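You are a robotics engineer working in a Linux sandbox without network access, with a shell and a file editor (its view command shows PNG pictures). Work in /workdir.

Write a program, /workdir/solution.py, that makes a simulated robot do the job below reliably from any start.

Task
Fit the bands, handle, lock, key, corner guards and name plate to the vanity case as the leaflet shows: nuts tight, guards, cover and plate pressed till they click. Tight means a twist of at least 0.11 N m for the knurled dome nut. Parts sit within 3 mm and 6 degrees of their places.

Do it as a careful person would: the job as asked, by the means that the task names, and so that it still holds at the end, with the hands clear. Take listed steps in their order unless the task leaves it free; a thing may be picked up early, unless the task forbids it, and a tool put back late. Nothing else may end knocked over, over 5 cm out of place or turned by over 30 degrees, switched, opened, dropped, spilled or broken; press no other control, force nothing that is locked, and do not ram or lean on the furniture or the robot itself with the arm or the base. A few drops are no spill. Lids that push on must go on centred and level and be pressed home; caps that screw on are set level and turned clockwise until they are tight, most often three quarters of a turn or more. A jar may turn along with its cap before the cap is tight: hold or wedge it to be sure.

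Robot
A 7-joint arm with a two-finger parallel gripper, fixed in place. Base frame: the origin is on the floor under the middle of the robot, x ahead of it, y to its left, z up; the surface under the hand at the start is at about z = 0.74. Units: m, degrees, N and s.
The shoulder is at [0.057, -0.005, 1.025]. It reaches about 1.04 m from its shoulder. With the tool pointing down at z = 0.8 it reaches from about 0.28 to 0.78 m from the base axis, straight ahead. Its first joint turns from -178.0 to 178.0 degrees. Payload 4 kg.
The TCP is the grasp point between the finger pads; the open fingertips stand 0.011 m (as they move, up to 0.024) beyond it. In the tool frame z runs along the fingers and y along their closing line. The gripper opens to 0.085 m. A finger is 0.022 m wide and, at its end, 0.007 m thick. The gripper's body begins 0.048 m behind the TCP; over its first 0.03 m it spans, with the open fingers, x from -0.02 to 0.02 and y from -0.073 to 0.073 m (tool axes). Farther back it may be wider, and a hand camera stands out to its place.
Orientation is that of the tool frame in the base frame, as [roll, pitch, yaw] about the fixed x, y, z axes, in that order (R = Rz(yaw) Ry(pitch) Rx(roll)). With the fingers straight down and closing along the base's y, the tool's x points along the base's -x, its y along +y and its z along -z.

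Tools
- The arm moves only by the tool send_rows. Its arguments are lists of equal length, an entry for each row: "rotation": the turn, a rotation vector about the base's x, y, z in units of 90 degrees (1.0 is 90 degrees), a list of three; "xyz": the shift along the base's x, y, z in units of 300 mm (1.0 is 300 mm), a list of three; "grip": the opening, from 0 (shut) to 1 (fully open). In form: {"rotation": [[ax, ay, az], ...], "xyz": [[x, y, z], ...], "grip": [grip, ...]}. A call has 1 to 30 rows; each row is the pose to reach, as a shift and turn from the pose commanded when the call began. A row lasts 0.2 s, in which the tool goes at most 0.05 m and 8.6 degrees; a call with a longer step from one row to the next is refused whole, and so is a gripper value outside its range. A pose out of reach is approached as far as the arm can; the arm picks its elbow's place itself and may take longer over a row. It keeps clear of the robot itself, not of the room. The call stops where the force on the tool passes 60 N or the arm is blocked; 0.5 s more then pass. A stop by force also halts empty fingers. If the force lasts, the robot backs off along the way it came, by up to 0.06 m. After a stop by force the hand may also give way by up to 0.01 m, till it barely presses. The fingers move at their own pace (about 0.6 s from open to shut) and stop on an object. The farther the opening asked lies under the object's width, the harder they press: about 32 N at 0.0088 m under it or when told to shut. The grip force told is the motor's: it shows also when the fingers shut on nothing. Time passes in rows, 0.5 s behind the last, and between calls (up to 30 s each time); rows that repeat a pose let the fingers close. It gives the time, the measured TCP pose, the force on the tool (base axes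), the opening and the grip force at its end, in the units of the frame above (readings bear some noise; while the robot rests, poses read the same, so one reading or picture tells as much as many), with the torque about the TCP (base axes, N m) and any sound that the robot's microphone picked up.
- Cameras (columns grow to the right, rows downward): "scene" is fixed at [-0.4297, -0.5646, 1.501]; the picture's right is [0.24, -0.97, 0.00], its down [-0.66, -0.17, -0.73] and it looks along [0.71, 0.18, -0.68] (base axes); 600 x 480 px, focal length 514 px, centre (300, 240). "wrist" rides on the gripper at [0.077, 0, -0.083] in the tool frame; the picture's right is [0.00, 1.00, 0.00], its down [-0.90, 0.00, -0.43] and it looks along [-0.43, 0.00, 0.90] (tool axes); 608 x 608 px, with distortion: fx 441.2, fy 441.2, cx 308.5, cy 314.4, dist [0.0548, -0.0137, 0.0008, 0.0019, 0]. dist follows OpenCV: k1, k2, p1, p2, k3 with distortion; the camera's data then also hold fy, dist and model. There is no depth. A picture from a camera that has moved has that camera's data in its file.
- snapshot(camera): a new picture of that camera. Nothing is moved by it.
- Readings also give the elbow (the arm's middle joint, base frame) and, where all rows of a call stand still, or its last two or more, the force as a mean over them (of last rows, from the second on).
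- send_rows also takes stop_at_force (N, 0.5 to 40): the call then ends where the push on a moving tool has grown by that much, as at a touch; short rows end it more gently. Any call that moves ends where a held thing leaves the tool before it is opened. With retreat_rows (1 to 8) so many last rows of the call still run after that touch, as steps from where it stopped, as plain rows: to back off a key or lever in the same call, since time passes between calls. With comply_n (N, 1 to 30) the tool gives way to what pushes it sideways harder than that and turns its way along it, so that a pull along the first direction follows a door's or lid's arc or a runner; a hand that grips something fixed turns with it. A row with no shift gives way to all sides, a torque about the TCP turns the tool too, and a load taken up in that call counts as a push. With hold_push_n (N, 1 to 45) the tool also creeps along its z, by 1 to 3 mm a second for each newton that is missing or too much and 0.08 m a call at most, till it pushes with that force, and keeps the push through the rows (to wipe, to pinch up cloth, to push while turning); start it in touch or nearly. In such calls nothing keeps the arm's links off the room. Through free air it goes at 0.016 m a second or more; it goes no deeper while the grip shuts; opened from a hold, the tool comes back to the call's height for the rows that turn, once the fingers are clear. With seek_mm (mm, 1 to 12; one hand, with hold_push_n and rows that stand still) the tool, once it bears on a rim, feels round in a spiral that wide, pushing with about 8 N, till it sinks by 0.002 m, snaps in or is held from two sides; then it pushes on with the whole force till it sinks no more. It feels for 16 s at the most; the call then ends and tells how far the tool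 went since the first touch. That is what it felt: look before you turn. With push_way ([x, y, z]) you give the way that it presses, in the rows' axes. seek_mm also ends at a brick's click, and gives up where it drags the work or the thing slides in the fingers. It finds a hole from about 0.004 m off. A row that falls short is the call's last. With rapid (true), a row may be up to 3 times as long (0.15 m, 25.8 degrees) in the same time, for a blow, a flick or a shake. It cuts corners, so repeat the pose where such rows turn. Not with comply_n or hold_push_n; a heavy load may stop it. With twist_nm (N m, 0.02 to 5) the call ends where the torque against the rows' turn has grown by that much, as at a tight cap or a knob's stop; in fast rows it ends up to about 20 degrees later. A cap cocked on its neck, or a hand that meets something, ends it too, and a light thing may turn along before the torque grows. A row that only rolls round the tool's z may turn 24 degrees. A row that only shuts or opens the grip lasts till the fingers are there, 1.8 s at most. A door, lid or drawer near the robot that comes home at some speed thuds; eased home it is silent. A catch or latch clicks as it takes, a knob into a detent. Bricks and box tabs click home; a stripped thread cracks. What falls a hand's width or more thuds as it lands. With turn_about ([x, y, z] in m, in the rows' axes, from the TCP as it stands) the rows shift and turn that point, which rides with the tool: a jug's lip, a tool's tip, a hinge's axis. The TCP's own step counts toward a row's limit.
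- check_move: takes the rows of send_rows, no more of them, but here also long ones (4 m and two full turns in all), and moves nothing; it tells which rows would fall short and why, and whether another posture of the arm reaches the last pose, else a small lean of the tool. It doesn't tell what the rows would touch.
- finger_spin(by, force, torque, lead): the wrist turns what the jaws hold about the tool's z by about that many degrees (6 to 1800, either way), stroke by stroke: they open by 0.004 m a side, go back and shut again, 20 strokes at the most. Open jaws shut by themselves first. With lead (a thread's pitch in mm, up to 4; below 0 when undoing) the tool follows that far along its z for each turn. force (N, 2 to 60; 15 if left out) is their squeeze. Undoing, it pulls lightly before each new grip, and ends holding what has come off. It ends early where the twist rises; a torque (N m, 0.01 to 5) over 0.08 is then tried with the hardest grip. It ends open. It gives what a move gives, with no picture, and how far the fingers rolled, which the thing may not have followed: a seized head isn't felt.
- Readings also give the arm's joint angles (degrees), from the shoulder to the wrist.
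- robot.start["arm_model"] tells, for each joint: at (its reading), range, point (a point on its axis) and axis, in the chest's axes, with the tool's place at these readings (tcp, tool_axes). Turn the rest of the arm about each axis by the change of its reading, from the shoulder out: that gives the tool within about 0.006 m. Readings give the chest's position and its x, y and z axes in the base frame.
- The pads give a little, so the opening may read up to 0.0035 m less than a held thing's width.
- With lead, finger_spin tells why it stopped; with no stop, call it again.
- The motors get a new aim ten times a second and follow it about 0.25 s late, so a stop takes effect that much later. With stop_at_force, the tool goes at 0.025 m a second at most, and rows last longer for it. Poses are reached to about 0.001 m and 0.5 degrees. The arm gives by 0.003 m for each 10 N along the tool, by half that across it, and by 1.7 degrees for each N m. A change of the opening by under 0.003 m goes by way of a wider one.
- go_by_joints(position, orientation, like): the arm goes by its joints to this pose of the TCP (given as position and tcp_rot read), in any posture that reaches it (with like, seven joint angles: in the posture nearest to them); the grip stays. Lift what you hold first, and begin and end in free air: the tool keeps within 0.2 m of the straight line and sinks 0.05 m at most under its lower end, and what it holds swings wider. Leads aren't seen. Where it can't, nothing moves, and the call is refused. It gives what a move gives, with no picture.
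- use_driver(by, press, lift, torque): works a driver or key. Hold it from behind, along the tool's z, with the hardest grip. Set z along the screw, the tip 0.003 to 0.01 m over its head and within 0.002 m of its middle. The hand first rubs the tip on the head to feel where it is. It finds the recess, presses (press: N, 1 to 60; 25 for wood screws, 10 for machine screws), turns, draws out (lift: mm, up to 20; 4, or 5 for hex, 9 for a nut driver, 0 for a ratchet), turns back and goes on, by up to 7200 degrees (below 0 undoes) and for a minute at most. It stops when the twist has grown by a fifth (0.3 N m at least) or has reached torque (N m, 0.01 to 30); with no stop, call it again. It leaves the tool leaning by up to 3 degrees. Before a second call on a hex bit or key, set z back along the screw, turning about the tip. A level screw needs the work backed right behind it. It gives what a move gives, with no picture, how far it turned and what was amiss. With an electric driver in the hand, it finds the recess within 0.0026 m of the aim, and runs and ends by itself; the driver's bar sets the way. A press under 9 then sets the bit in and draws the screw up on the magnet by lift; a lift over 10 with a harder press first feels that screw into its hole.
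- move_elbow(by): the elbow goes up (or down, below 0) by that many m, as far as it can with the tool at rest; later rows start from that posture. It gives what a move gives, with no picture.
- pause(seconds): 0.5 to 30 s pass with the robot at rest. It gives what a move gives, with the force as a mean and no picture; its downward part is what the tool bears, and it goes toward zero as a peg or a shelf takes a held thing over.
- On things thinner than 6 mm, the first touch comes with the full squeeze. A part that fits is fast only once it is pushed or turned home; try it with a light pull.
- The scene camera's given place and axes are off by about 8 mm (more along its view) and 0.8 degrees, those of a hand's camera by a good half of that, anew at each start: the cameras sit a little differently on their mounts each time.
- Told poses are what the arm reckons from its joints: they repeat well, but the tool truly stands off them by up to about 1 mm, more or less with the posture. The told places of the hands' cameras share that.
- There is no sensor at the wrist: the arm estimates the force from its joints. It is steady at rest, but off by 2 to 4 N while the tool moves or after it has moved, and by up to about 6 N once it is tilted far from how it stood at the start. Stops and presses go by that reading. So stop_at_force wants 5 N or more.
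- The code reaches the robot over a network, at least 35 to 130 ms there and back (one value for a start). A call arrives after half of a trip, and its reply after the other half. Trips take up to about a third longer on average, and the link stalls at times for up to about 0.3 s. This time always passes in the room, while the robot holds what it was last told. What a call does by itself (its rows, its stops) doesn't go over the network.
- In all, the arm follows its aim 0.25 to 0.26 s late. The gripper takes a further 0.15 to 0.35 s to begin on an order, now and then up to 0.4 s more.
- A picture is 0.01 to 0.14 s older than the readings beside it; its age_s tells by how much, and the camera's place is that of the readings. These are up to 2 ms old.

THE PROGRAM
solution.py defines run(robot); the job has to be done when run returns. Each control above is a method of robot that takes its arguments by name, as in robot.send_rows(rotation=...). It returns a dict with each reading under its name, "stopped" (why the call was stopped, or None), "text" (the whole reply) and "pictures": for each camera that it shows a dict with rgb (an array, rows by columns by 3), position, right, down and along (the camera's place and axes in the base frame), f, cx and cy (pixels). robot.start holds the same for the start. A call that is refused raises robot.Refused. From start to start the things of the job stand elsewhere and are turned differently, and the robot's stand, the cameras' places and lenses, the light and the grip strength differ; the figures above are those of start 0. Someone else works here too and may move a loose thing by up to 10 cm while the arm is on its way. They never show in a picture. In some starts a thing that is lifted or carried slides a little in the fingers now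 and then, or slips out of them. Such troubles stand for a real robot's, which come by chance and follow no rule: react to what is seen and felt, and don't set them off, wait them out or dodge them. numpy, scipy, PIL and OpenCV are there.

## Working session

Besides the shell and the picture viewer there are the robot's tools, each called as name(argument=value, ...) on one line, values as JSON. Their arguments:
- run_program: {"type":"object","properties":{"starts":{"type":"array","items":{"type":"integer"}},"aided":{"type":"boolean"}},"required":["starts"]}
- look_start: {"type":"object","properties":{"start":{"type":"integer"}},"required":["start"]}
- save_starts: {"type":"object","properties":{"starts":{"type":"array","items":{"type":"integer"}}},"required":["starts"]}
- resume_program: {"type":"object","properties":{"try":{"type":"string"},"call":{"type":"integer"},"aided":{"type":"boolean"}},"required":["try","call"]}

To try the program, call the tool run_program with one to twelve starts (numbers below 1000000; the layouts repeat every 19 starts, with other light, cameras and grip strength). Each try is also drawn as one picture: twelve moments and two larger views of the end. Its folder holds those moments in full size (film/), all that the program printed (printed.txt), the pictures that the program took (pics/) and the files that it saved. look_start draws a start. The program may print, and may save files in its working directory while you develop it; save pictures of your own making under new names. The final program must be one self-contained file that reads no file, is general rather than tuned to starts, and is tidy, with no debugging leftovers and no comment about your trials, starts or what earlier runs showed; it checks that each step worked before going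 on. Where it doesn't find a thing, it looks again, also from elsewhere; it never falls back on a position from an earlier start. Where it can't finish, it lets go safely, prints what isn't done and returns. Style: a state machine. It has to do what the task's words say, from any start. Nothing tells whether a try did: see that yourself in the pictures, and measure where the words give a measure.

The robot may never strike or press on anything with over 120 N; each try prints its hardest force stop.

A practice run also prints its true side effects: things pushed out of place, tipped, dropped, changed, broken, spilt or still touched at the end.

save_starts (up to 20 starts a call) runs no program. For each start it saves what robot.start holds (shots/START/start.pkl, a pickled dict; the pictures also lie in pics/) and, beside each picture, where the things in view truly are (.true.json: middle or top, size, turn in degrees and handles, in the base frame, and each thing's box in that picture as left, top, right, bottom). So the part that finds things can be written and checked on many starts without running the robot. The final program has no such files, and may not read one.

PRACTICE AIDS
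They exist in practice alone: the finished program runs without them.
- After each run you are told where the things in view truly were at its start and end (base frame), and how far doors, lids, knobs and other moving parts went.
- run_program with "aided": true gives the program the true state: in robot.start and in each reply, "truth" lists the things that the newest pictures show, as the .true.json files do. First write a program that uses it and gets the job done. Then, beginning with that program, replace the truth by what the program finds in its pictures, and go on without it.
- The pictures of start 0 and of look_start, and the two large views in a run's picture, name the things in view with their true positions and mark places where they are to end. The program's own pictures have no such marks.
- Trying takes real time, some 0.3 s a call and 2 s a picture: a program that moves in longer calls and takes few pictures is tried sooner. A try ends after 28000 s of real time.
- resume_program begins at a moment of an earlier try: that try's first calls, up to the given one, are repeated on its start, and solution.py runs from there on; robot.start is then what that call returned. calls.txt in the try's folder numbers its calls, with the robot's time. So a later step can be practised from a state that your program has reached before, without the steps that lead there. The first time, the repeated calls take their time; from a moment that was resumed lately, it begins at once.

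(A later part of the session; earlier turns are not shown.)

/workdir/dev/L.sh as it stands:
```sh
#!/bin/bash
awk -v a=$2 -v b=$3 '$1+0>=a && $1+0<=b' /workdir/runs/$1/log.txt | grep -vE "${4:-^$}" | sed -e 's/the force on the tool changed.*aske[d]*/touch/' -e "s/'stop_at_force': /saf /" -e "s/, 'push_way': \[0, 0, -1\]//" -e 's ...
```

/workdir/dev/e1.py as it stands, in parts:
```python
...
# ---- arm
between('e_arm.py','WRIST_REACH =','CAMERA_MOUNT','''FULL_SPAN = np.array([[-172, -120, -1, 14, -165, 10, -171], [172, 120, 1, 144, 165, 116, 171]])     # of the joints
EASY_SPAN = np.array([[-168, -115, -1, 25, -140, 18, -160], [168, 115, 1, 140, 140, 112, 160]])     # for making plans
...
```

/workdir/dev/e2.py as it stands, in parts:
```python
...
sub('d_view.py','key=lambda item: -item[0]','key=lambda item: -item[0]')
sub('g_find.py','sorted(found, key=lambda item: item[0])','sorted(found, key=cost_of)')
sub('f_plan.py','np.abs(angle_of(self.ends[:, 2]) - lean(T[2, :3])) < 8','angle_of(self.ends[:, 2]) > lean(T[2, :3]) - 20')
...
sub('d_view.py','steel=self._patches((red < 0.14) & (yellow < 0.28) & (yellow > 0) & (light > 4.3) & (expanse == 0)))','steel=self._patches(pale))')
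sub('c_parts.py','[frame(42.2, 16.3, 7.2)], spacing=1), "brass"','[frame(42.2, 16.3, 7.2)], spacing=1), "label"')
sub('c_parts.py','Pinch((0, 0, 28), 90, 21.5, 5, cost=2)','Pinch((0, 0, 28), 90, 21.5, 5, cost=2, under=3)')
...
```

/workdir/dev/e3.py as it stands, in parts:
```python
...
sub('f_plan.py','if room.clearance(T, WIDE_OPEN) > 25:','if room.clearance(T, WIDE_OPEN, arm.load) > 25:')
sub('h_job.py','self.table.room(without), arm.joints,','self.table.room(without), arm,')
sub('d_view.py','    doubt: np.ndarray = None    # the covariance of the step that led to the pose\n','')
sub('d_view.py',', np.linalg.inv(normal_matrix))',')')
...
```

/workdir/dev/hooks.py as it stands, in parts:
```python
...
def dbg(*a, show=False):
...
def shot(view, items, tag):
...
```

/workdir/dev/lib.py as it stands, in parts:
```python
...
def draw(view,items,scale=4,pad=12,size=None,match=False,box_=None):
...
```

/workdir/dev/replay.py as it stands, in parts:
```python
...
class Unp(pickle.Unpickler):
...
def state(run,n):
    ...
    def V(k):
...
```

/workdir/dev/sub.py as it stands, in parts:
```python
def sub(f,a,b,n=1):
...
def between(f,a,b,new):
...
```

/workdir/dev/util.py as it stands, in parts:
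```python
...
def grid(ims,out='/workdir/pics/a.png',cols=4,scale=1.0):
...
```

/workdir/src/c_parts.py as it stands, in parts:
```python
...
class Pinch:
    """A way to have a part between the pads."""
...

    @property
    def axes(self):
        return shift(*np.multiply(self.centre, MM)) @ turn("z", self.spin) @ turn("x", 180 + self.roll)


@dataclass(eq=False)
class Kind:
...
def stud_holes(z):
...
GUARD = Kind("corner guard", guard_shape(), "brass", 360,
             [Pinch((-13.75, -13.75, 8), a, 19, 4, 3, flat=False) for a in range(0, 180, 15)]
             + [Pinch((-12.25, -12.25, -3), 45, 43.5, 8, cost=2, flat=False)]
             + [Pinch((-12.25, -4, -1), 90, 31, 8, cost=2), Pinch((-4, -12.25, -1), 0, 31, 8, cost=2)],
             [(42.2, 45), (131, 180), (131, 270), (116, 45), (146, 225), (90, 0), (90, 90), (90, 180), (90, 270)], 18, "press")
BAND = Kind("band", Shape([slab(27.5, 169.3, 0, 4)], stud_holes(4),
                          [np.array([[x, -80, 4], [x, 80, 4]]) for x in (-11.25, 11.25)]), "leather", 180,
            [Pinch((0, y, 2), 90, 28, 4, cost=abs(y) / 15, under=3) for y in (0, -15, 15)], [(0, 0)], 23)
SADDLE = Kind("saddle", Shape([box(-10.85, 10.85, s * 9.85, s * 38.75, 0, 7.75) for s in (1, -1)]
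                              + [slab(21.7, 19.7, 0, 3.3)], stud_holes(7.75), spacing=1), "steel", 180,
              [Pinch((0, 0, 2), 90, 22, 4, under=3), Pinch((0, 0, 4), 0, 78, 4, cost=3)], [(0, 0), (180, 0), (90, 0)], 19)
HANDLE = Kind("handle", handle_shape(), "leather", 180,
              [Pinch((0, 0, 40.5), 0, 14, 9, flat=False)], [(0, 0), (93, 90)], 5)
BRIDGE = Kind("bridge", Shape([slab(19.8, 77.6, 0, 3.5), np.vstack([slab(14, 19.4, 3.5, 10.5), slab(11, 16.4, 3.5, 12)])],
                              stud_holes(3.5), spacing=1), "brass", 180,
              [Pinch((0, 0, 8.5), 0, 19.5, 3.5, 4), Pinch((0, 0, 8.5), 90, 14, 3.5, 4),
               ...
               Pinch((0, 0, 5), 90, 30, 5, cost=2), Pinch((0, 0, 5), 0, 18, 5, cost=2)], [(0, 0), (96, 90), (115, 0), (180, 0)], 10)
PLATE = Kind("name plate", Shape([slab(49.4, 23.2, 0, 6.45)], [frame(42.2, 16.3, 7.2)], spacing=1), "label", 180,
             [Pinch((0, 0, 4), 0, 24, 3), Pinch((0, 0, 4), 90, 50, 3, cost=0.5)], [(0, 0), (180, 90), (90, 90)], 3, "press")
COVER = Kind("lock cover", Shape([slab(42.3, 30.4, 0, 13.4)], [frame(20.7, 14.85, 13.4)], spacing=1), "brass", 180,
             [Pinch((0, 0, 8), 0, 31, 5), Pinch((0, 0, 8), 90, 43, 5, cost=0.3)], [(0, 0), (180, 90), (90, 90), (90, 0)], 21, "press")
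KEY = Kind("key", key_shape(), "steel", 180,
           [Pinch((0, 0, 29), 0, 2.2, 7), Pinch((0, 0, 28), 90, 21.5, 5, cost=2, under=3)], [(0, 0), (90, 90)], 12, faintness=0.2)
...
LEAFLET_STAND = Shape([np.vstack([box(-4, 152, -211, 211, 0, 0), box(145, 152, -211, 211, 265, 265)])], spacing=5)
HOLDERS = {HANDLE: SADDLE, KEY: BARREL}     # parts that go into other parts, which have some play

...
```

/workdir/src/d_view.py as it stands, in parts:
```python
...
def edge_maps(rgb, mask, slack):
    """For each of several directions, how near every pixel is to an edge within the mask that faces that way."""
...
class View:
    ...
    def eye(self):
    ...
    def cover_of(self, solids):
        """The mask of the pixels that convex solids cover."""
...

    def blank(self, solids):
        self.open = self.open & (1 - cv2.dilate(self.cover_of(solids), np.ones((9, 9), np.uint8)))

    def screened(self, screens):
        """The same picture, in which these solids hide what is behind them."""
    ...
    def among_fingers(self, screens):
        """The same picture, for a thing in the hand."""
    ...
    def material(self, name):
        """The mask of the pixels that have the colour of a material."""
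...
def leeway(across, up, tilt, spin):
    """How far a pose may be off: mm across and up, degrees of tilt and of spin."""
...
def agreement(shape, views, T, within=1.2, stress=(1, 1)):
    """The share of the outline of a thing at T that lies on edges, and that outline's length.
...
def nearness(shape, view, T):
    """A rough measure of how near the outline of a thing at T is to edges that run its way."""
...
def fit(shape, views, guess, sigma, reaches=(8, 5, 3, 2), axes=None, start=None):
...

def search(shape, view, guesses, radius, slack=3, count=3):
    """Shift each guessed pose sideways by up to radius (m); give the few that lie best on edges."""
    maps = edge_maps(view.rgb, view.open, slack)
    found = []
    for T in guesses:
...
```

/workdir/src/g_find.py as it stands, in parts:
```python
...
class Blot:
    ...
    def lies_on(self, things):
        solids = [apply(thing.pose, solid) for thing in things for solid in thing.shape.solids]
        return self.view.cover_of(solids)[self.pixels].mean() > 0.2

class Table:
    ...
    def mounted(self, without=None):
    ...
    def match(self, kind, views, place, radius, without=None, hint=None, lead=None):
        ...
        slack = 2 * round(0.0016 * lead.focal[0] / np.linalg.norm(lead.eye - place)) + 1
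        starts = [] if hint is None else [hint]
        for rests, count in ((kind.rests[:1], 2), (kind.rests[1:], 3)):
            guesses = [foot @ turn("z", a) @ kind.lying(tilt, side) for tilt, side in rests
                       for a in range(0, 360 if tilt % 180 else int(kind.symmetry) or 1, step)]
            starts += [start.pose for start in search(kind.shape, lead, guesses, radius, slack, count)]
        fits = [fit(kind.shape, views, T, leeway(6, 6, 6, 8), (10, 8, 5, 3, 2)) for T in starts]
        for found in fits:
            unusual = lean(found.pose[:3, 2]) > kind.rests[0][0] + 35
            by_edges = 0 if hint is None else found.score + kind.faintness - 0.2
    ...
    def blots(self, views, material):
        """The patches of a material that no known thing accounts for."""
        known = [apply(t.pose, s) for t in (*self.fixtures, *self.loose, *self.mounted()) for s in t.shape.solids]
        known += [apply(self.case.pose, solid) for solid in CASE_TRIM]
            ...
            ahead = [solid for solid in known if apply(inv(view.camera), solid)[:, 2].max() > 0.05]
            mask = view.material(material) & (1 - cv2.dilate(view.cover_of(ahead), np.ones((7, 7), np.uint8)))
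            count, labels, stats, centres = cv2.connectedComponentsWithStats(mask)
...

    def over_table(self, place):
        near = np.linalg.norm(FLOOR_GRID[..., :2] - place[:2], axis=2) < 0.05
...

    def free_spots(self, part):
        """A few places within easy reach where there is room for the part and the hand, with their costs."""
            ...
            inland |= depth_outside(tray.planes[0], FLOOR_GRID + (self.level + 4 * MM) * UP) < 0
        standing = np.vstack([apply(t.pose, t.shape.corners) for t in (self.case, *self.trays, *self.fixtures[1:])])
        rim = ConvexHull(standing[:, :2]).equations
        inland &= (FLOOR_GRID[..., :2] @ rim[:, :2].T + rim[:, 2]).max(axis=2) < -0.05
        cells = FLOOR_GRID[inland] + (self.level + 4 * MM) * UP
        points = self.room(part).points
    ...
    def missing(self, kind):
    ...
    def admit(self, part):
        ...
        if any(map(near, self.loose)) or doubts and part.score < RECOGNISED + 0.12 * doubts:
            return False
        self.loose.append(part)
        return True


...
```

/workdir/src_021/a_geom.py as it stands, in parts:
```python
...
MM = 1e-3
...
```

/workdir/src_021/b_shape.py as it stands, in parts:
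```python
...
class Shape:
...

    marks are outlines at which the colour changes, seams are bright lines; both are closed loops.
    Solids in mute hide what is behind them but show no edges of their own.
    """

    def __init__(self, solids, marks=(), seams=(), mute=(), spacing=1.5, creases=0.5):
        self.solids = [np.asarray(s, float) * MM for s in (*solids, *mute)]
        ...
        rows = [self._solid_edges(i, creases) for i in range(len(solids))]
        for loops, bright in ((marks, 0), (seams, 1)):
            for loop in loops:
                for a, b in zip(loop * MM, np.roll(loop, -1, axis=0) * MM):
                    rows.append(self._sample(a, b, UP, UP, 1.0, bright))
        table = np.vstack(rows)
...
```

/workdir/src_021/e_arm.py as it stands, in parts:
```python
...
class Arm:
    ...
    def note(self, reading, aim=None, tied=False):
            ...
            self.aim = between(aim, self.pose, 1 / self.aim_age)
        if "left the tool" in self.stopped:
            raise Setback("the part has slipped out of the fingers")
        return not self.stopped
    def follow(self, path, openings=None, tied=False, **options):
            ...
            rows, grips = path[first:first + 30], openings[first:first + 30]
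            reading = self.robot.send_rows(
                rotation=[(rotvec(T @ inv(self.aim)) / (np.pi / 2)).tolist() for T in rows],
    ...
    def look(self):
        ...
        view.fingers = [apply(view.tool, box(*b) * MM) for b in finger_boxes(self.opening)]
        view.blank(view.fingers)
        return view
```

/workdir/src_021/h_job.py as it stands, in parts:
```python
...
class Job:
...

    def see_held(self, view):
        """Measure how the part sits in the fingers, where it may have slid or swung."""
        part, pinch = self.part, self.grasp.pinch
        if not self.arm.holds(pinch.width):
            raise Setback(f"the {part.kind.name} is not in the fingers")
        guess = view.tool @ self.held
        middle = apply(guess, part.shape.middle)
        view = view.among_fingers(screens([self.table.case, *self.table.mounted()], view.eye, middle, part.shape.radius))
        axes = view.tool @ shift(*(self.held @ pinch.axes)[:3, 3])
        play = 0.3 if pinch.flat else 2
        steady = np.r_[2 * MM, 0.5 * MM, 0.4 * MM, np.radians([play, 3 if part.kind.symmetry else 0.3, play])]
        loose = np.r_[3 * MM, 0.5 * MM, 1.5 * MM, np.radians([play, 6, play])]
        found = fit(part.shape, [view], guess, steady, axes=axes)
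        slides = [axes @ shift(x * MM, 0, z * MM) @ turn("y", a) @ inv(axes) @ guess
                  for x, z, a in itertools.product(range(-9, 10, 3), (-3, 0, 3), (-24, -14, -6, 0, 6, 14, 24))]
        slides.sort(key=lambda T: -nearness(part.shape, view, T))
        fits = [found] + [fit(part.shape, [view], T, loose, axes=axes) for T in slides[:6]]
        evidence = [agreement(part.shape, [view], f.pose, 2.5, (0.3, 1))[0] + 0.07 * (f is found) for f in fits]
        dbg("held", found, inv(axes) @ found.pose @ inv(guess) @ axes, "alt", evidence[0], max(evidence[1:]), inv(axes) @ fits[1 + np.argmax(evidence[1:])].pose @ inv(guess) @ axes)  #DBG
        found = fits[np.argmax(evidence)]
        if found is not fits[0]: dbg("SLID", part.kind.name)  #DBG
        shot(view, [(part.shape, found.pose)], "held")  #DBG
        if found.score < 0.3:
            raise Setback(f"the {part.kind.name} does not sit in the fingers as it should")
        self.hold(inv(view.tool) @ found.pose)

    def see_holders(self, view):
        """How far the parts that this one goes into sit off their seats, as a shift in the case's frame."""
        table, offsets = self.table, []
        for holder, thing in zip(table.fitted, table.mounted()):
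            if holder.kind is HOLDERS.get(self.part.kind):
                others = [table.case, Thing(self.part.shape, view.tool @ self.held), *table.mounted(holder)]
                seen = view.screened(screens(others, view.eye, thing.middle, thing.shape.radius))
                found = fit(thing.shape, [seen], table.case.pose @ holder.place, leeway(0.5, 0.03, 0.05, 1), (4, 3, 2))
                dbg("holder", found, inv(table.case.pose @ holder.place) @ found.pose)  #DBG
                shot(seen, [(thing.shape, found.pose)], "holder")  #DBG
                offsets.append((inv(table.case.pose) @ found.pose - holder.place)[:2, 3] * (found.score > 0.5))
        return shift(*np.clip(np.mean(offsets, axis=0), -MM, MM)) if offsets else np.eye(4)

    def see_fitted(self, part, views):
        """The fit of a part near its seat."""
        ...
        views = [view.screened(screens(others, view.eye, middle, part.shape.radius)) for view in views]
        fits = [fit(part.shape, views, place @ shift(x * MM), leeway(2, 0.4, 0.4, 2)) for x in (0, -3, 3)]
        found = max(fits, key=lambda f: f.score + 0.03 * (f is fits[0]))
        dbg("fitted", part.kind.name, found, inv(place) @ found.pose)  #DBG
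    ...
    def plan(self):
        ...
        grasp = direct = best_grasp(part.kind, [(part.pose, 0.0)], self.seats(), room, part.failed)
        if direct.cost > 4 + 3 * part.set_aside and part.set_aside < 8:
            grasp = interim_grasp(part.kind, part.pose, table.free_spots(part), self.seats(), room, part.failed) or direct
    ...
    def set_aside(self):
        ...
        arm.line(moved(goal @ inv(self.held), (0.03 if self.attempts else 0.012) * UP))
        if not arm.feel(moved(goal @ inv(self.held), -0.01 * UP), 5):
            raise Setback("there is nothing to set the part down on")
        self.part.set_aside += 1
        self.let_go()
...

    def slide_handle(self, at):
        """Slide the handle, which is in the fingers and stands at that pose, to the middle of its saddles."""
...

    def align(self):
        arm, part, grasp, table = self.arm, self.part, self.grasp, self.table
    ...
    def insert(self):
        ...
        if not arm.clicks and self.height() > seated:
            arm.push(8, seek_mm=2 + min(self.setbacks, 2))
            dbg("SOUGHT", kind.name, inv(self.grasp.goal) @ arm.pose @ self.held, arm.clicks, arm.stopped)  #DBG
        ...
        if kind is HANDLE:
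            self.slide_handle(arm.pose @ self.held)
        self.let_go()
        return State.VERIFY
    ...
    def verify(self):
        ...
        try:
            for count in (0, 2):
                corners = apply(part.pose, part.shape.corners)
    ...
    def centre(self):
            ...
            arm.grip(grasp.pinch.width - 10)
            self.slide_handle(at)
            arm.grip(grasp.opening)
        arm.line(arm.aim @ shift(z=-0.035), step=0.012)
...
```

```bash
cd /workdir && for f in runs/0[12]*_start*/log.txt; do grep -B5 -E "SETBACK.*(slipped|not in the fingers)" $f | grep -E " \. |SETBACK" | grep -v snapshot | sed -e 's/F \[.*\] Mz [-0-9.]*//' -e 's/ q [-0-9,]*//' -e "s/{'stop_at_force': /saf/" -e 's/send_rows/rows/' -e 's/   \. //' | cut -c1-60 | awk -v f=$f '{printf "%s | ", $0} /SETBACK/{print " <" substr(f,6,11)}'; done
```

```text
132 222s rows 1  w24.1  z852.5  | 133 224s rows 7 saf8} w24.1  z882.3  | 134 224s rows 1  w15.8  z900.6  | 135 224s SETBACK ALIGN name plate the name plate is not in t |  <018_start3/
136 224s SETBACK ALIGN name plate the name plate is not in t |  <018_start3/
137 224s SETBACK ALIGN name plate the name plate is not in t |  <018_start3/
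138 225s rows 1  w14.4  z900.4 in row 1: the held thing left | 138 225s SETBACK SET_ASIDE name plate the part has slipped o |  <018_start3/
180 327s rows 1  w31.2  z801.1  | 181 328s rows 5 saf8} w31.2  z783.1  | 182 330s rows 1  w18.9  z783.1  | 183 332s rows 7 saf8} w8.4  z807.8 in row 7: the held thing  | 183 332s SETBACK PICK corner guard the part has slipped out  |  <020_start1/
236 407s rows 1  w34.0  z798.0  | 237 408s rows 5 saf8} w34.0  z779.2  | 238 410s rows 1  w22.1  z779.1  | 239 412s rows 7 saf8} w12.0  z807.7 in row 7: the held thing | 239 412s SETBACK PICK saddle the part has slipped out of the |  <020_start2/
44 103s rows 1  w18.7  z782.1  | 45 105s rows 7 saf8} w18.7  z812.3  | 46 107s rows 4  w18.7  z910.3  | 47 110s go_by_joints 0  w8.8  z1072.2  thing left the tool;  | 47 110s SETBACK ALIGN corner guard the part has slipped out  |  <020_start4/
289 556s rows 1  w28.1  z780.3  | 290 558s rows 7 saf8} w28.1  z810.5  | 291 560s rows 4  w28.1  z909.7  | 292 562s go_by_joints 0  w16.1  z913.2  thing left the tool; | 292 562s SETBACK ALIGN band the part has slipped out of the  |  <020_start4/
151 281s rows 7 saf8} w44.5  z803.5  | 152 282s rows 4  w44.5  z910.2  | 153 286s go_by_joints 0  w43.5  z1040.7  | 154 288s rows 11  w34.0  z821.2 in row 10: the held thing le | 154 288s SETBACK SET_ASIDE corner guard the part has slipped |  <021_start10
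205 362s rows 1  w28.1  z779.2  | 206 364s rows 7 saf8} w28.1  z810.0  | 207 366s rows 4  w28.1  z909.3  | 208 368s go_by_joints 0  w15.9  z911.1  thing left the tool; | 208 368s SETBACK ALIGN band the part has slipped out of the  |  <021_start12
94 204s rows 1  w31.5  z782.3  | 95 205s rows 5 saf8} w31.5  z768.9  | 96 206s rows 1  w18.8  z769.0  | 97 208s rows 7 saf8} w8.7  z798.7  | 97 208s SETBACK PICK corner guard the corner guard is not in |  <021_start14
98 210s pause 0 {'seconds': 0.5} w8.7  z798.9  | 99 210s rows 4  w8.7  z800.7 in row 1: the held thing left t | 99 210s SETBACK SEARCH corner guard the part has slipped out |  <021_start14
430 801s rows 1  w17.7  z776.3  | 431 803s rows 7 saf8} w17.7  z806.0  | 432 804s rows 4  w17.7  z910.4  | 433 807s go_by_joints 0  w8.7  z955.9  thing left the tool;  | 433 807s SETBACK ALIGN nut the part has slipped out of the f |  <021_start5/
682 1385s rows 1  w30.4  z792.9  | 683 1387s rows 5 saf8} w30.4  z775.0  | 684 1388s rows 1  w18.0  z775.0  | 685 1390s rows 7 saf8} w8.8  z805.3 in row 7: the held thing | 685 1390s SETBACK PICK nut the part has slipped out of the f |  <021_start6/
```

```bash
cd /workdir && dev/L.sh 021_start11 664 684 'mem' 200; dev/L.sh 021_start11 700 731 ' \. ' 200 | grep -E "cover|barrel|CENTRE|handle"
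```

```text
664 1407s    . go_by_joints 0  w42.9 F [-0.9 -1.1 -1.9] z964.0 q -50,19,0,100,-2,48,7 
665 1408s    . rows 2  w42.9 F [-0.2  0.  -1.8] z915.0 q -50,24,0,103,-2,40,7 
666 1408s held Fit(0.78 957 [375.6 -372.0 891.5 y44.9 t3.2]) [0.36 -0.12 -1.00 | -0.2 -3.1 0.3] alt 0.988 0.918 [0.40 -0.11 -1.05 | -0.2 -3.0 0.3]
666 1408s case Fit(0.90 527 [415.3 -411.5 824.5 y-134.8 t0.0]) [0.08 0.00 0.19 | -0.0 0.0 0.1]
667 1409s    . rows 2  w42.9 F [-3.4 -1.2 -1.6] z875.4 q -51,26,0,110,-3,28,9 
668 1409s held Fit(0.75 959 [375.2 -372.4 852.3 y44.7 t0.3]) [0.19 0.05 -0.18 | 0.1 0.0 0.0] alt 0.963 0.897 [0.24 0.01 -0.53 | -0.1 2.9 -0.1]
668 1409s case Fit(0.86 236 [415.4 -411.1 824.7 y-134.9 t0.0]) [-0.33 -0.21 0.20 | -0.0 -0.0 -0.1]
668 1409s == INSERT lock cover
669 1411s    . rows 1  w42.9 F [-2.3 -2.  -1.7] z871.0 q -51,26,0,110,-3,28,9 
670 1413s    . rows 14 {saf 6} w42.9 F [-0.6 -0.9  0.7] z857.9 q -51,28,0,111,-3,25,9 in row 10: the force on the tool changed by as much as was ask
670 1413s lowered lock cover [-0.17 0.25 10.04 | -0.0 -0.3 -0.3] 0 stopped in row 10: t
671 1416s    . rows 4 {'hold_push_n': 8, 'seek_mm': 2} w42.9 F [-2.4 -1.2  0.6] z848.8 q -50,29,0,111,-3,23,9 in row 4: it sank and bears again, or is held from two sides;  the tool went since the fir
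671 1416s SOUGHT lock cover [-0.20 -0.33 0.96 | -0.2 0.3 -0.3] 0 stopped in row 4: it sank and bears again, or is held from two sides; the commanded pose is now the measured one
672 1416s held Fit(0.77 883 [375.8 -372.0 826.1 y44.7 t0.4]) [0.16 0.02 -0.32 | -0.1 0.1 -0.0] alt 0.952 0.882 [0.18 0.02 -0.35 | -0.1 0.2 -0.0]
672 1416s seated [-0.23 -0.42 1.31 | -0.4 0.4 -0.3]
672 1416s == PRESS lock cover
673 1418s    . rows 4 {'hold_push_n': 10} w42.9 F [-3.9  1.1  9.5] z848.7 q -50,29,0,111,-3,23,9 
674 1418s    . rows 1  w42.9 F [-3.5 -0.1  4.6] z848.7 q -50,29,0,111,-3,23,9 
674 1418s PUSHED 10 1.210 0
675 1420s    . rows 4 {'hold_push_n': 18} w42.9 F [-6.6  3.9 18.3] z848.6 q -50,29,0,112,-3,23,9 
676 1420s    . rows 1  w42.9 F [-4.   0.9  7.1] z848.7 q -50,29,0,111,-3,23,9 
676 1420s PUSHED 18 1.210 0
677 1422s    . rows 1  w48.0 F [-2.  -1.1 -0.8] z848.8 q -50,29,0,111,-3,23,9 
678 1423s    . rows 3  w48.0 F [-3.3 -0.7 -1.4] z878.6 q -50,25,0,111,-3,28,9 
679 1424s    . rows 1  w29.3 F [-3.5 -0.5 -1.7] z878.5 q -50,25,0,111,-3,28,9 
680 1426s    . rows 8 {saf 6} w29.3 F [-3.1 -0.7 -0.1] z863.8 q -50,27,0,111,-3,26,9 in row 6: touch heard=snap
681 1427s    . rows 2  w29.3 F [-0.9 -0.8 -1.8] z878.4 q -50,25,0,111,-3,28,9 
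681 1427s == VERIFY lock cover
682 1427s case Fit(0.86 295 [415.3 -411.0 824.3 y-134.8 t0.0]) [-0.04 -0.07 -0.41 | 0.0 0.0 0.1]
682 1427s fitted lock cover Fit(0.86 586 [375.6 -372.4 825.5 y45.3 t0.8]) [-0.56 -0.61 1.13 | 0.8 -0.1 0.1]
682 1427s == CHOOSE key
682 1427s == INSPECT key
683 1429s    . rows 4  w29.3 F [-2.5 -0.2  0.4] z970.1 q -49,16,1,103,-2,44,8 
684 1432s    . go_by_joints 0  w29.3 F [-3.1  0.8  0.3] z909.0 q -76,50,2,59,19,83,-19 
715 1476s fitted handle Fit(0.75 2096 [417.2 -408.8 832.2 y-135.2 t0.2]) [-2.79 -0.08 0.39 | -0.1 0.1 -0.4]
715 1476s == CENTRE ()
730 1504s fitted handle Fit(0.72 2081 [414.5 -411.8 832.3 y-134.9 t0.4]) [0.75 0.11 0.51 | 0.0 0.5 -0.2]
730 1504s fitted lock barrel Fit(0.74 313 [375.7 -371.9 824.0 y-135.1 t0.1]) [-0.31 0.40 -0.37 | 0.0 0.0 -0.3]
730 1504s fitted lock cover Fit(0.89 753 [375.2 -372.1 824.0 y45.4 t0.3]) [-0.22 -0.24 -0.39 | 0.0 -0.3 0.2]
```

```bash
cd /workdir && cat > /tmp/a.py <<'E'
from replay import *
ims=[]
for s in (14,16,7):
    run='021_start%d'%s; L=open(f'runs/{run}/log.txt').read().split('\n'); i=[k for k,l in enumerate(L) if '== ALIGN lock cover' in l][0]
    n0=int(L[i].split()[0]); n=[int(l.split()[0]) for l in L[i:] if ' held ' in l][0]; job=state(run,n0); v=job.V(n)
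    ims.append(draw(v.among_fingers([]),[(COVER.shape,v.tool@job.held)],size=480))
grid(ims,cols=3)
E
./py /tmp/a.py
```

```text
(no output)
```

View /workdir/pics/a.png

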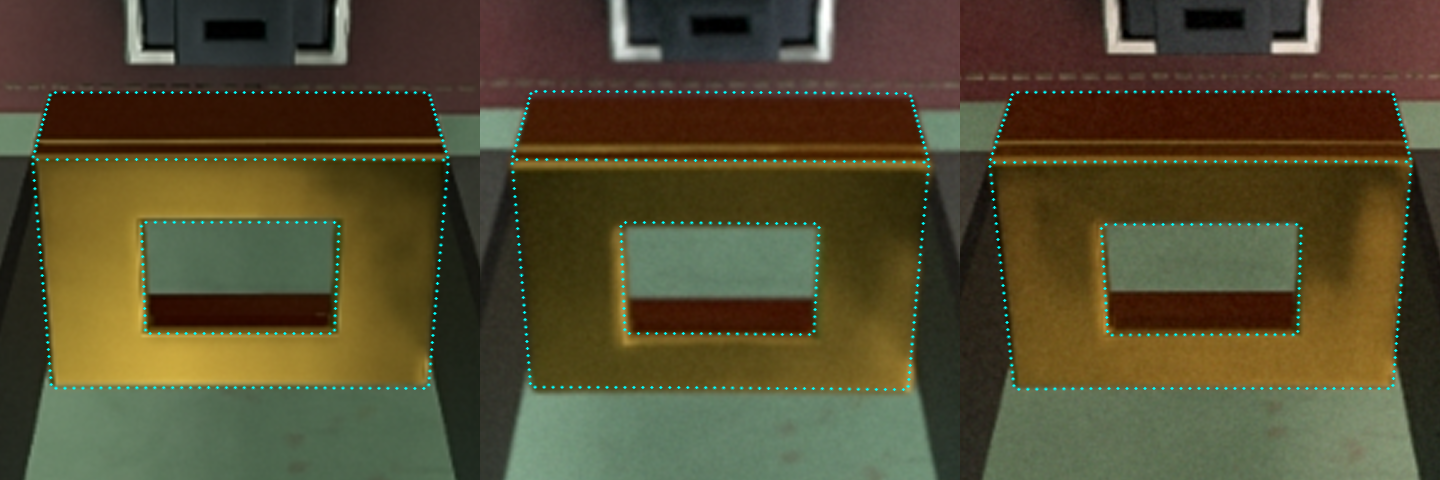

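```bash
cd /workdir && cat > /tmp/p.py <<'E'
from sub import *
# ---- held part
between('h_job.py','    def see_held(self, view):','    def see_fitted','''    def see_held(self, view):
        """Measure how the part sits in the fingers, where it may have slid or swung."""
        part, pinch = self.part, self.grasp.pinch
        if not self.arm.holds(pinch.width):
            raise Setback(f"the {part.kind.name} is not in the fingers")
        guess = view.tool @ self.held
        middle = apply(guess, part.shape.middle)
        view = view.among_fingers(screens([self.table.case, *self.table.mounted()], view.eye, middle, part.shape.radius))
        if pinch.width < 3:
            return self.see_edge_on(view)
        axes = view.tool @ shift(*(self.held @ pinch.axes)[:3, 3])
        play = 0.3 if pinch.flat else 2

        def fit_from(T, along, deep, swing):
            return fit(part.shape, [view], T, np.r_[along * MM, 0.5 * MM, deep * MM, np.radians([play, swing, play])], axes=axes)

        slides = [axes @ shift(x * MM, 0, z * MM) @ turn("y", a) @ inv(axes) @ guess
                  for x, z, a in itertools.product(range(-9, 10, 3), range(-6, 7, 3), (-24, -14, -6, 0, 6, 14, 24))]
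        slides.sort(key=lambda T: -nearness(part.shape, view, T))
        fits = [(fit_from(guess, 1, 0.05, 0.2), 0.11 * pinch.flat), (fit_from(guess, 2, 0.4, 3 if part.kind.symmetry else 0.3), 0.07)]
        fits += [(fit_from(T, 3, 1.5, 6), 0.0) for T in slides[:7]]
        evidence = [agreement(part.shape, [view], f.pose, 2.5, (0.3, 1))[0] + likelier for f, likelier in fits]
        found, _ = fits[np.argmax(evidence)]
        dbg("held", found, inv(axes) @ found.pose @ inv(guess) @ axes, "alt", *evidence[:2], max(evidence[2:]))  #DBG
        if np.argmax(evidence) > 1: dbg("SLID", part.kind.name)  #DBG
        shot(view, [(part.shape, found.pose)], "held")  #DBG
        if found.score < 0.3:
            raise Setback(f"the {part.kind.name} does not sit in the fingers as it should")
        self.hold(inv(view.tool) @ found.pose)

    def see_edge_on(self, view):
        """The key shows only its edge between the pads, which tells no more than how far its tip has moved."""
        def evidence(x):
            share, length = agreement(self.part.shape, [view], view.tool @ shift(x * MM) @ self.held, 1.5)
            return (share - 0.33) * length + (x == 0) * (6 if self.attempts else 22)

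        x = max(np.arange(-9, 9.1, 0.5), key=evidence)
        dbg("held edge on", float(x), "SLID" * bool(x))  #DBG
        self.hold(shift(x * MM) @ self.held)

    def see_holders(self, view):
        """How far the parts that this one goes into sit off their seats, as a move in the case's frame."""
        table, places, offsets = self.table, [], []
        for holder, thing in zip(table.fitted, table.mounted()):
            if holder.kind is HOLDERS.get(self.part.kind):
                others = [table.case, Thing(self.part.shape, view.tool @ self.held), *table.mounted(holder)]
                seen = view.screened(screens(others, view.eye, thing.middle, thing.shape.radius))
                found = fit(thing.shape, [seen], table.case.pose @ holder.place, leeway(0.5, 0.03, 0.05, 1), (4, 3, 2))
                dbg("holder", found, inv(table.case.pose @ holder.place) @ found.pose, inv(holder.place) @ holder.pose)  #DBG
                at = inv(table.case.pose) @ found.pose if found.score > 0.5 else holder.pose
                places.append(holder.place[:2, 3])
                offsets.append(np.clip((at - holder.place)[:2, 3], -0.8 * MM, 0.8 * MM))
        if not places:
            return np.eye(4)
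        span = places[-1] - places[0]
        return shift(*np.mean(offsets, axis=0)) @ turn("z", heading(span + offsets[-1] - offsets[0]) - heading(span))

''')
sub('h_job.py','''        fits = [fit(part.shape, views, place @ shift(x * MM), leeway(2, 0.4, 0.4, 2)) for x in (0, -3, 3)]
''','''        if part.kind is KEY:
            fits = [fit(part.shape, views, place @ leaning, leeway(0.7, 0.4, 0.2, 0.3)) for leaning in KEY_LEANINGS]
        else:
            fits = [fit(part.shape, views, place @ shift(x * MM), leeway(2, 0.4, 0.4, 2)) for x in (0, -3, 3)]
''')
sub('c_parts.py','''HOLDERS = ''','''KEY_LEANINGS = [shift(z=5 * MM) @ turn("x", a) @ shift(z=-5 * MM) for a in (0, -3.5, 3.5)]     # in its slot
HOLDERS = ''')
sub('h_job.py','for count in (0, 2):','for count in (2, 3) if part.kind is KEY else (0, 2):')
# ---- handle
between('h_job.py','    def slide_handle','    def align','')
sub('h_job.py','''            self.slide_handle(arm.pose @ self.held)
''','''            arm.feel(self.over_seat(self.height() + 0.7), 8, 0.001)
''')
sub('h_job.py','''            self.slide_handle(at)
''','''            arm.feel(moved(arm.aim, -(inv(goal) @ at)[0, 3] * goal[:3, 0]), 6, 0.001)
''')
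sub('h_job.py','seek_mm=2 + min(self.setbacks, 2))','seek_mm=2 + min(self.setbacks, 2) + (kind is KEY))')
# ---- set aside
sub('h_job.py','''        if not arm.feel(moved(goal @ inv(self.held), -0.01 * UP), 5):
            raise Setback("there is nothing to set the part down on")
''','''        arm.feel(moved(goal @ inv(self.held), -0.014 * UP), 5)
''')
sub('h_job.py','''        if direct.cost > 4 + 3 * part.set_aside and part.set_aside < 8:''','''        if direct.cost > (20 if part.kind is KEY else 4 + 3 * part.set_aside) and part.set_aside < 8:''')
# ---- a late report of a slip is no new setback
sub('e_arm.py','''        if "left the tool" in self.stopped:
''','''        if "left the tool" in self.stopped and self.load is not None:
''')
sub('e_arm.py','''                return False
        return True

    def line''','''                return "left the tool" in self.stopped and self.follow(path[first:], openings[first:], tied, **options)
        return True

    def line''')
# ---- over_table
between('g_find.py','    def over_table','    def free_spots','''    def outlying(self, places):
        """How far places are outside the area between the case, the trays and the leaflet."""
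        standing = np.vstack([apply(t.pose, t.shape.corners) for t in (self.case, *self.trays, *self.fixtures[1:])])
        rim = ConvexHull(standing[:, :2]).equations
        return (places[..., :2] @ rim[:, :2].T + rim[:, 2]).max(axis=-1)

    def over_table(self, place):
        near = np.linalg.norm(FLOOR_GRID[..., :2] - place[:2], axis=2) < 0.05
        within_reach = np.linalg.norm((place - SHOULDER)[:2]) < 1.0
        return within_reach and (self.outlying(place) < 0.01 or self.bare[near].mean() > 0.15)

''')
between('g_find.py','''        standing = np.vstack([apply(t.pose, t.shape.corners) for t in (self.case, *self.trays, *self.fixtures[1:])])
        rim = ConvexHull(standing[:, :2]).equations
        inland &=''','        cells = FLOOR_GRID[inland]','''        inland &= self.outlying(FLOOR_GRID) < -0.03
''')
# ---- shapes: marks on the underside
sub('b_shape.py','''    marks are outlines at which the colour changes, seams are bright lines; both are closed loops.
''','''    marks are outlines at which the colour changes, seams are bright lines; both are closed loops.
    The marks in under are on its downward faces.
''')
sub('b_shape.py','mute=(), spacing','mute=(), under=(), spacing')
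sub('b_shape.py','for loops, bright in ((marks, 0), (seams, 1)):','for loops, face, bright in ((marks, UP, 0), (seams, UP, 1), (under, -UP, 0)):')
sub('b_shape.py','self._sample(a, b, UP, UP, 1.0, bright)','self._sample(a, b, face, face, 1.0, bright)')
sub('c_parts.py','''for x in (-11.25, 11.25)]), "leather", 180,
            [Pinch((0, y, 2), 90, 28, 4, cost=abs(y) / 15, under=3) for y in (0, -15, 15)], [(0, 0)], 23)''','''for x in (-11.25, 11.25)], under=stud_holes(0)), "leather", 180,
            [Pinch((0, y, 2), 90, 28, 4, cost=abs(y) / 15, under=3) for y in (0, -15, 15, -45, 45, -72, 72)], [(0, 0), (180, 0)], 23)''')
sub('c_parts.py','stud_holes(7.75), spacing=1)','stud_holes(7.75), under=stud_holes(0), spacing=1)')
sub('c_parts.py','stud_holes(3.5), spacing=1)','stud_holes(3.5), under=stud_holes(0), spacing=1)')
sub('c_parts.py','[frame(42.2, 16.3, 7.2)], spacing=1)','[frame(42.2, 16.3, 7.2)], under=[frame(45, 19, 0)], spacing=1)')
sub('c_parts.py','[frame(20.7, 14.85, 13.4)], spacing=1)','[frame(20.7, 14.85, 13.4)], under=[frame(37, 25, 0)], spacing=1)')
sub('c_parts.py','''              [Pinch((0, 0, 40.5), 0, 14, 9, flat=False)], [(0, 0), (93, 90)], 5)''','''              [Pinch((0, 0, 40.5), 0, 14, 9, cost=abs(roll) / 30, flat=False, roll=roll, bite=2) for roll in range(-75, 91, 15)]
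              + [Pinch((s * x, 0, z), -90 * s, 15, 6, cost=5, flat=False, roll=roll, bite=2)
                 for s in (1, -1) for x, z, roll in ((47.4, 14.8, 21), (41.6, 25.2, 37), (33.3, 33.6, 55))],
              [(0, 0), (93, 90)], 5)''')
# ---- match: known things of the same material are no candidates
sub('d_view.py','''def search(shape, view, guesses, radius, slack=3, count=3):
    """Shift each guessed pose sideways by up to radius (m); give the few that lie best on edges."""
    maps = edge_maps(view.rgb, view.open, slack)
''','''def search(shape, view, guesses, radius, slack=3, count=3, mask=None):
    """Shift each guessed pose sideways by up to radius (m); give the few that lie best on edges within the mask."""
    maps = edge_maps(view.rgb, view.open if mask is None else mask, slack)
''')
sub('g_find.py','''        starts = [] if hint is None else [hint]
''','''        alike = [thing for part, thing in zip(self.loose + self.fitted, self.loose + self.mounted())
                 if part.kind.material == kind.material and part is not without
                 and np.linalg.norm(thing.middle - place) < radius + kind.shape.radius + thing.shape.radius]
        unexplained = lead.open & ~lead.halo_of([solid for thing in alike for solid in thing.solids]) if alike else None
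        starts = [] if hint is None else [hint]
''')
sub('g_find.py','guesses, radius, slack, count)]','guesses, radius, slack, count, unexplained)]')
sub('g_find.py','''        for found in fits:
            unusual''','''        cores = np.array([solid.mean(axis=0) for solid in kind.shape.solids])
        fits = [found for found in fits if all(depth_outside(planes, apply(found.pose, cores)).min() > 0
                                               for thing in alike for planes in thing.planes)]
        for found in fits:
            unusual''')
sub('d_view.py','''    def blank(self, solids):
        self.open = self.open & (1 - cv2.dilate(self.cover_of(solids), np.ones((9, 9), np.uint8)))
''','''    def halo_of(self, solids, width=3):
        return cv2.dilate(self.cover_of(solids), np.ones((2 * width + 1,) * 2, np.uint8))
''')
sub('e_arm.py','view.blank(view.fingers)','view.open = view.whole & ~view.halo_of(view.fingers, 4)')
sub('e_arm.py','''    @property
    def planes(self):''','''    @property
    def solids(self):
        return [apply(self.pose, solid) for solid in self.shape.solids]

    @property
    def planes(self):''')
sub('g_find.py','''        solids = [apply(thing.pose, solid) for thing in things for solid in thing.shape.solids]
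        return self.view.cover_of(solids)[self.pixels].mean() > 0.2''','''        return self.view.cover_of([solid for thing in things for solid in thing.solids])[self.pixels].mean() > 0.2''')
sub('g_find.py','''[apply(t.pose, s) for t in (*self.fixtures, *self.loose, *self.mounted()) for s in t.shape.solids]''','''[solid for thing in (*self.fixtures, *self.loose, *self.mounted()) for solid in thing.solids]''')
sub('g_find.py','view.material(material) & (1 - cv2.dilate(view.cover_of(ahead), np.ones((7, 7), np.uint8)))','view.material(material) & ~view.halo_of(ahead)')
E
./py /tmp/p.py && ./py dev/t24.py 021_start10:287
cat > /tmp/a.py <<'E'
from t24 import *
job=state('021_start18',112); t=job.table; vs=[job.V(k) for k in job.shots if 110<k<=131]; print(t.missing(GUARD)); t0=time.time(); t.take_stock(vs); print(t.missing(GUARD),time.time()-t0)
g=[p for p in t.loose if p.kind is GUARD]; dbg(*g); plan(job,g[0])
job=state('021_start12',210); t=job.table; ks=[k for k in job.shots if 208<k<=226]; print(ks); vs=[job.V(k) for k in ks]; t.take_stock(vs[:3]); b=[p for p in t.loose if p.kind is BAND]; dbg(*b)
f=t.match(BAND,vs[3:5],b[0].middle,.01,without=b[0],hint=b[0].pose); dbg(f); b[0].pose=t.refine(b[0],vs[3:5],f.pose).pose
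grid([draw(v,[(BAND.shape,b[0].pose)],size=450) for v in vs[2:5]],cols=3); plan(job,b[0])
E
./py /tmp/a.py
```

```text
021_start10:287 handle
0 0s  at [433.6 -79.2 757.0 y-139.5 t102.4] up 102.376 94.373 direct inf None None 0.2s
 NONE 1.8s
1
0 1.5887994766235352
0 0s 
   <corner guard 0.79 [253.3 -376.7 746.4 y120.1 t132.7]>
0 0s  at [253.3 -376.7 746.4 y120.1 t132.7] up 132.661 178.634 direct inf None None 0.0s
0 0s  interim 11.432 w 39.538 c 3.322 open 51.538 lean 35.928 47.302 goal [128.6 -482.7 755.3 y-28.9 t85.8] -104.532 4.6s
[212, 214, 216, 218, 220, 223]
0 0s 
   <band 0.62 [545.2 -332.6 824.4 y44.6 t0.4]>
0 0s Fit(0.86 2052 [545.1 -332.7 830.0 y-135.4 t178.3])
0 0s refine Fit(0.91 2053 [545.1 -332.7 830.0 y-135.4 t178.4]) Fit(0.91 2049 [545.2 -332.7 829.4 y-135.5 t180.0])
0 0s  at [545.2 -332.7 829.4 y-135.5 t180.0] up 179.996 -100.714 direct inf None None 0.0s
0 0s onward 7.884 [-0.0 -0.9 23.5 y-90.0 t162.0] [338.5 -738.7 741.0 y45.1 t1.1]
0 0s  interim 15.488 w 28.000 c 4.800 open 34 lean 18.004 85.509 goal [338.5 -738.7 822.6 y48.8 t76.6] 94.956 1.8s
```

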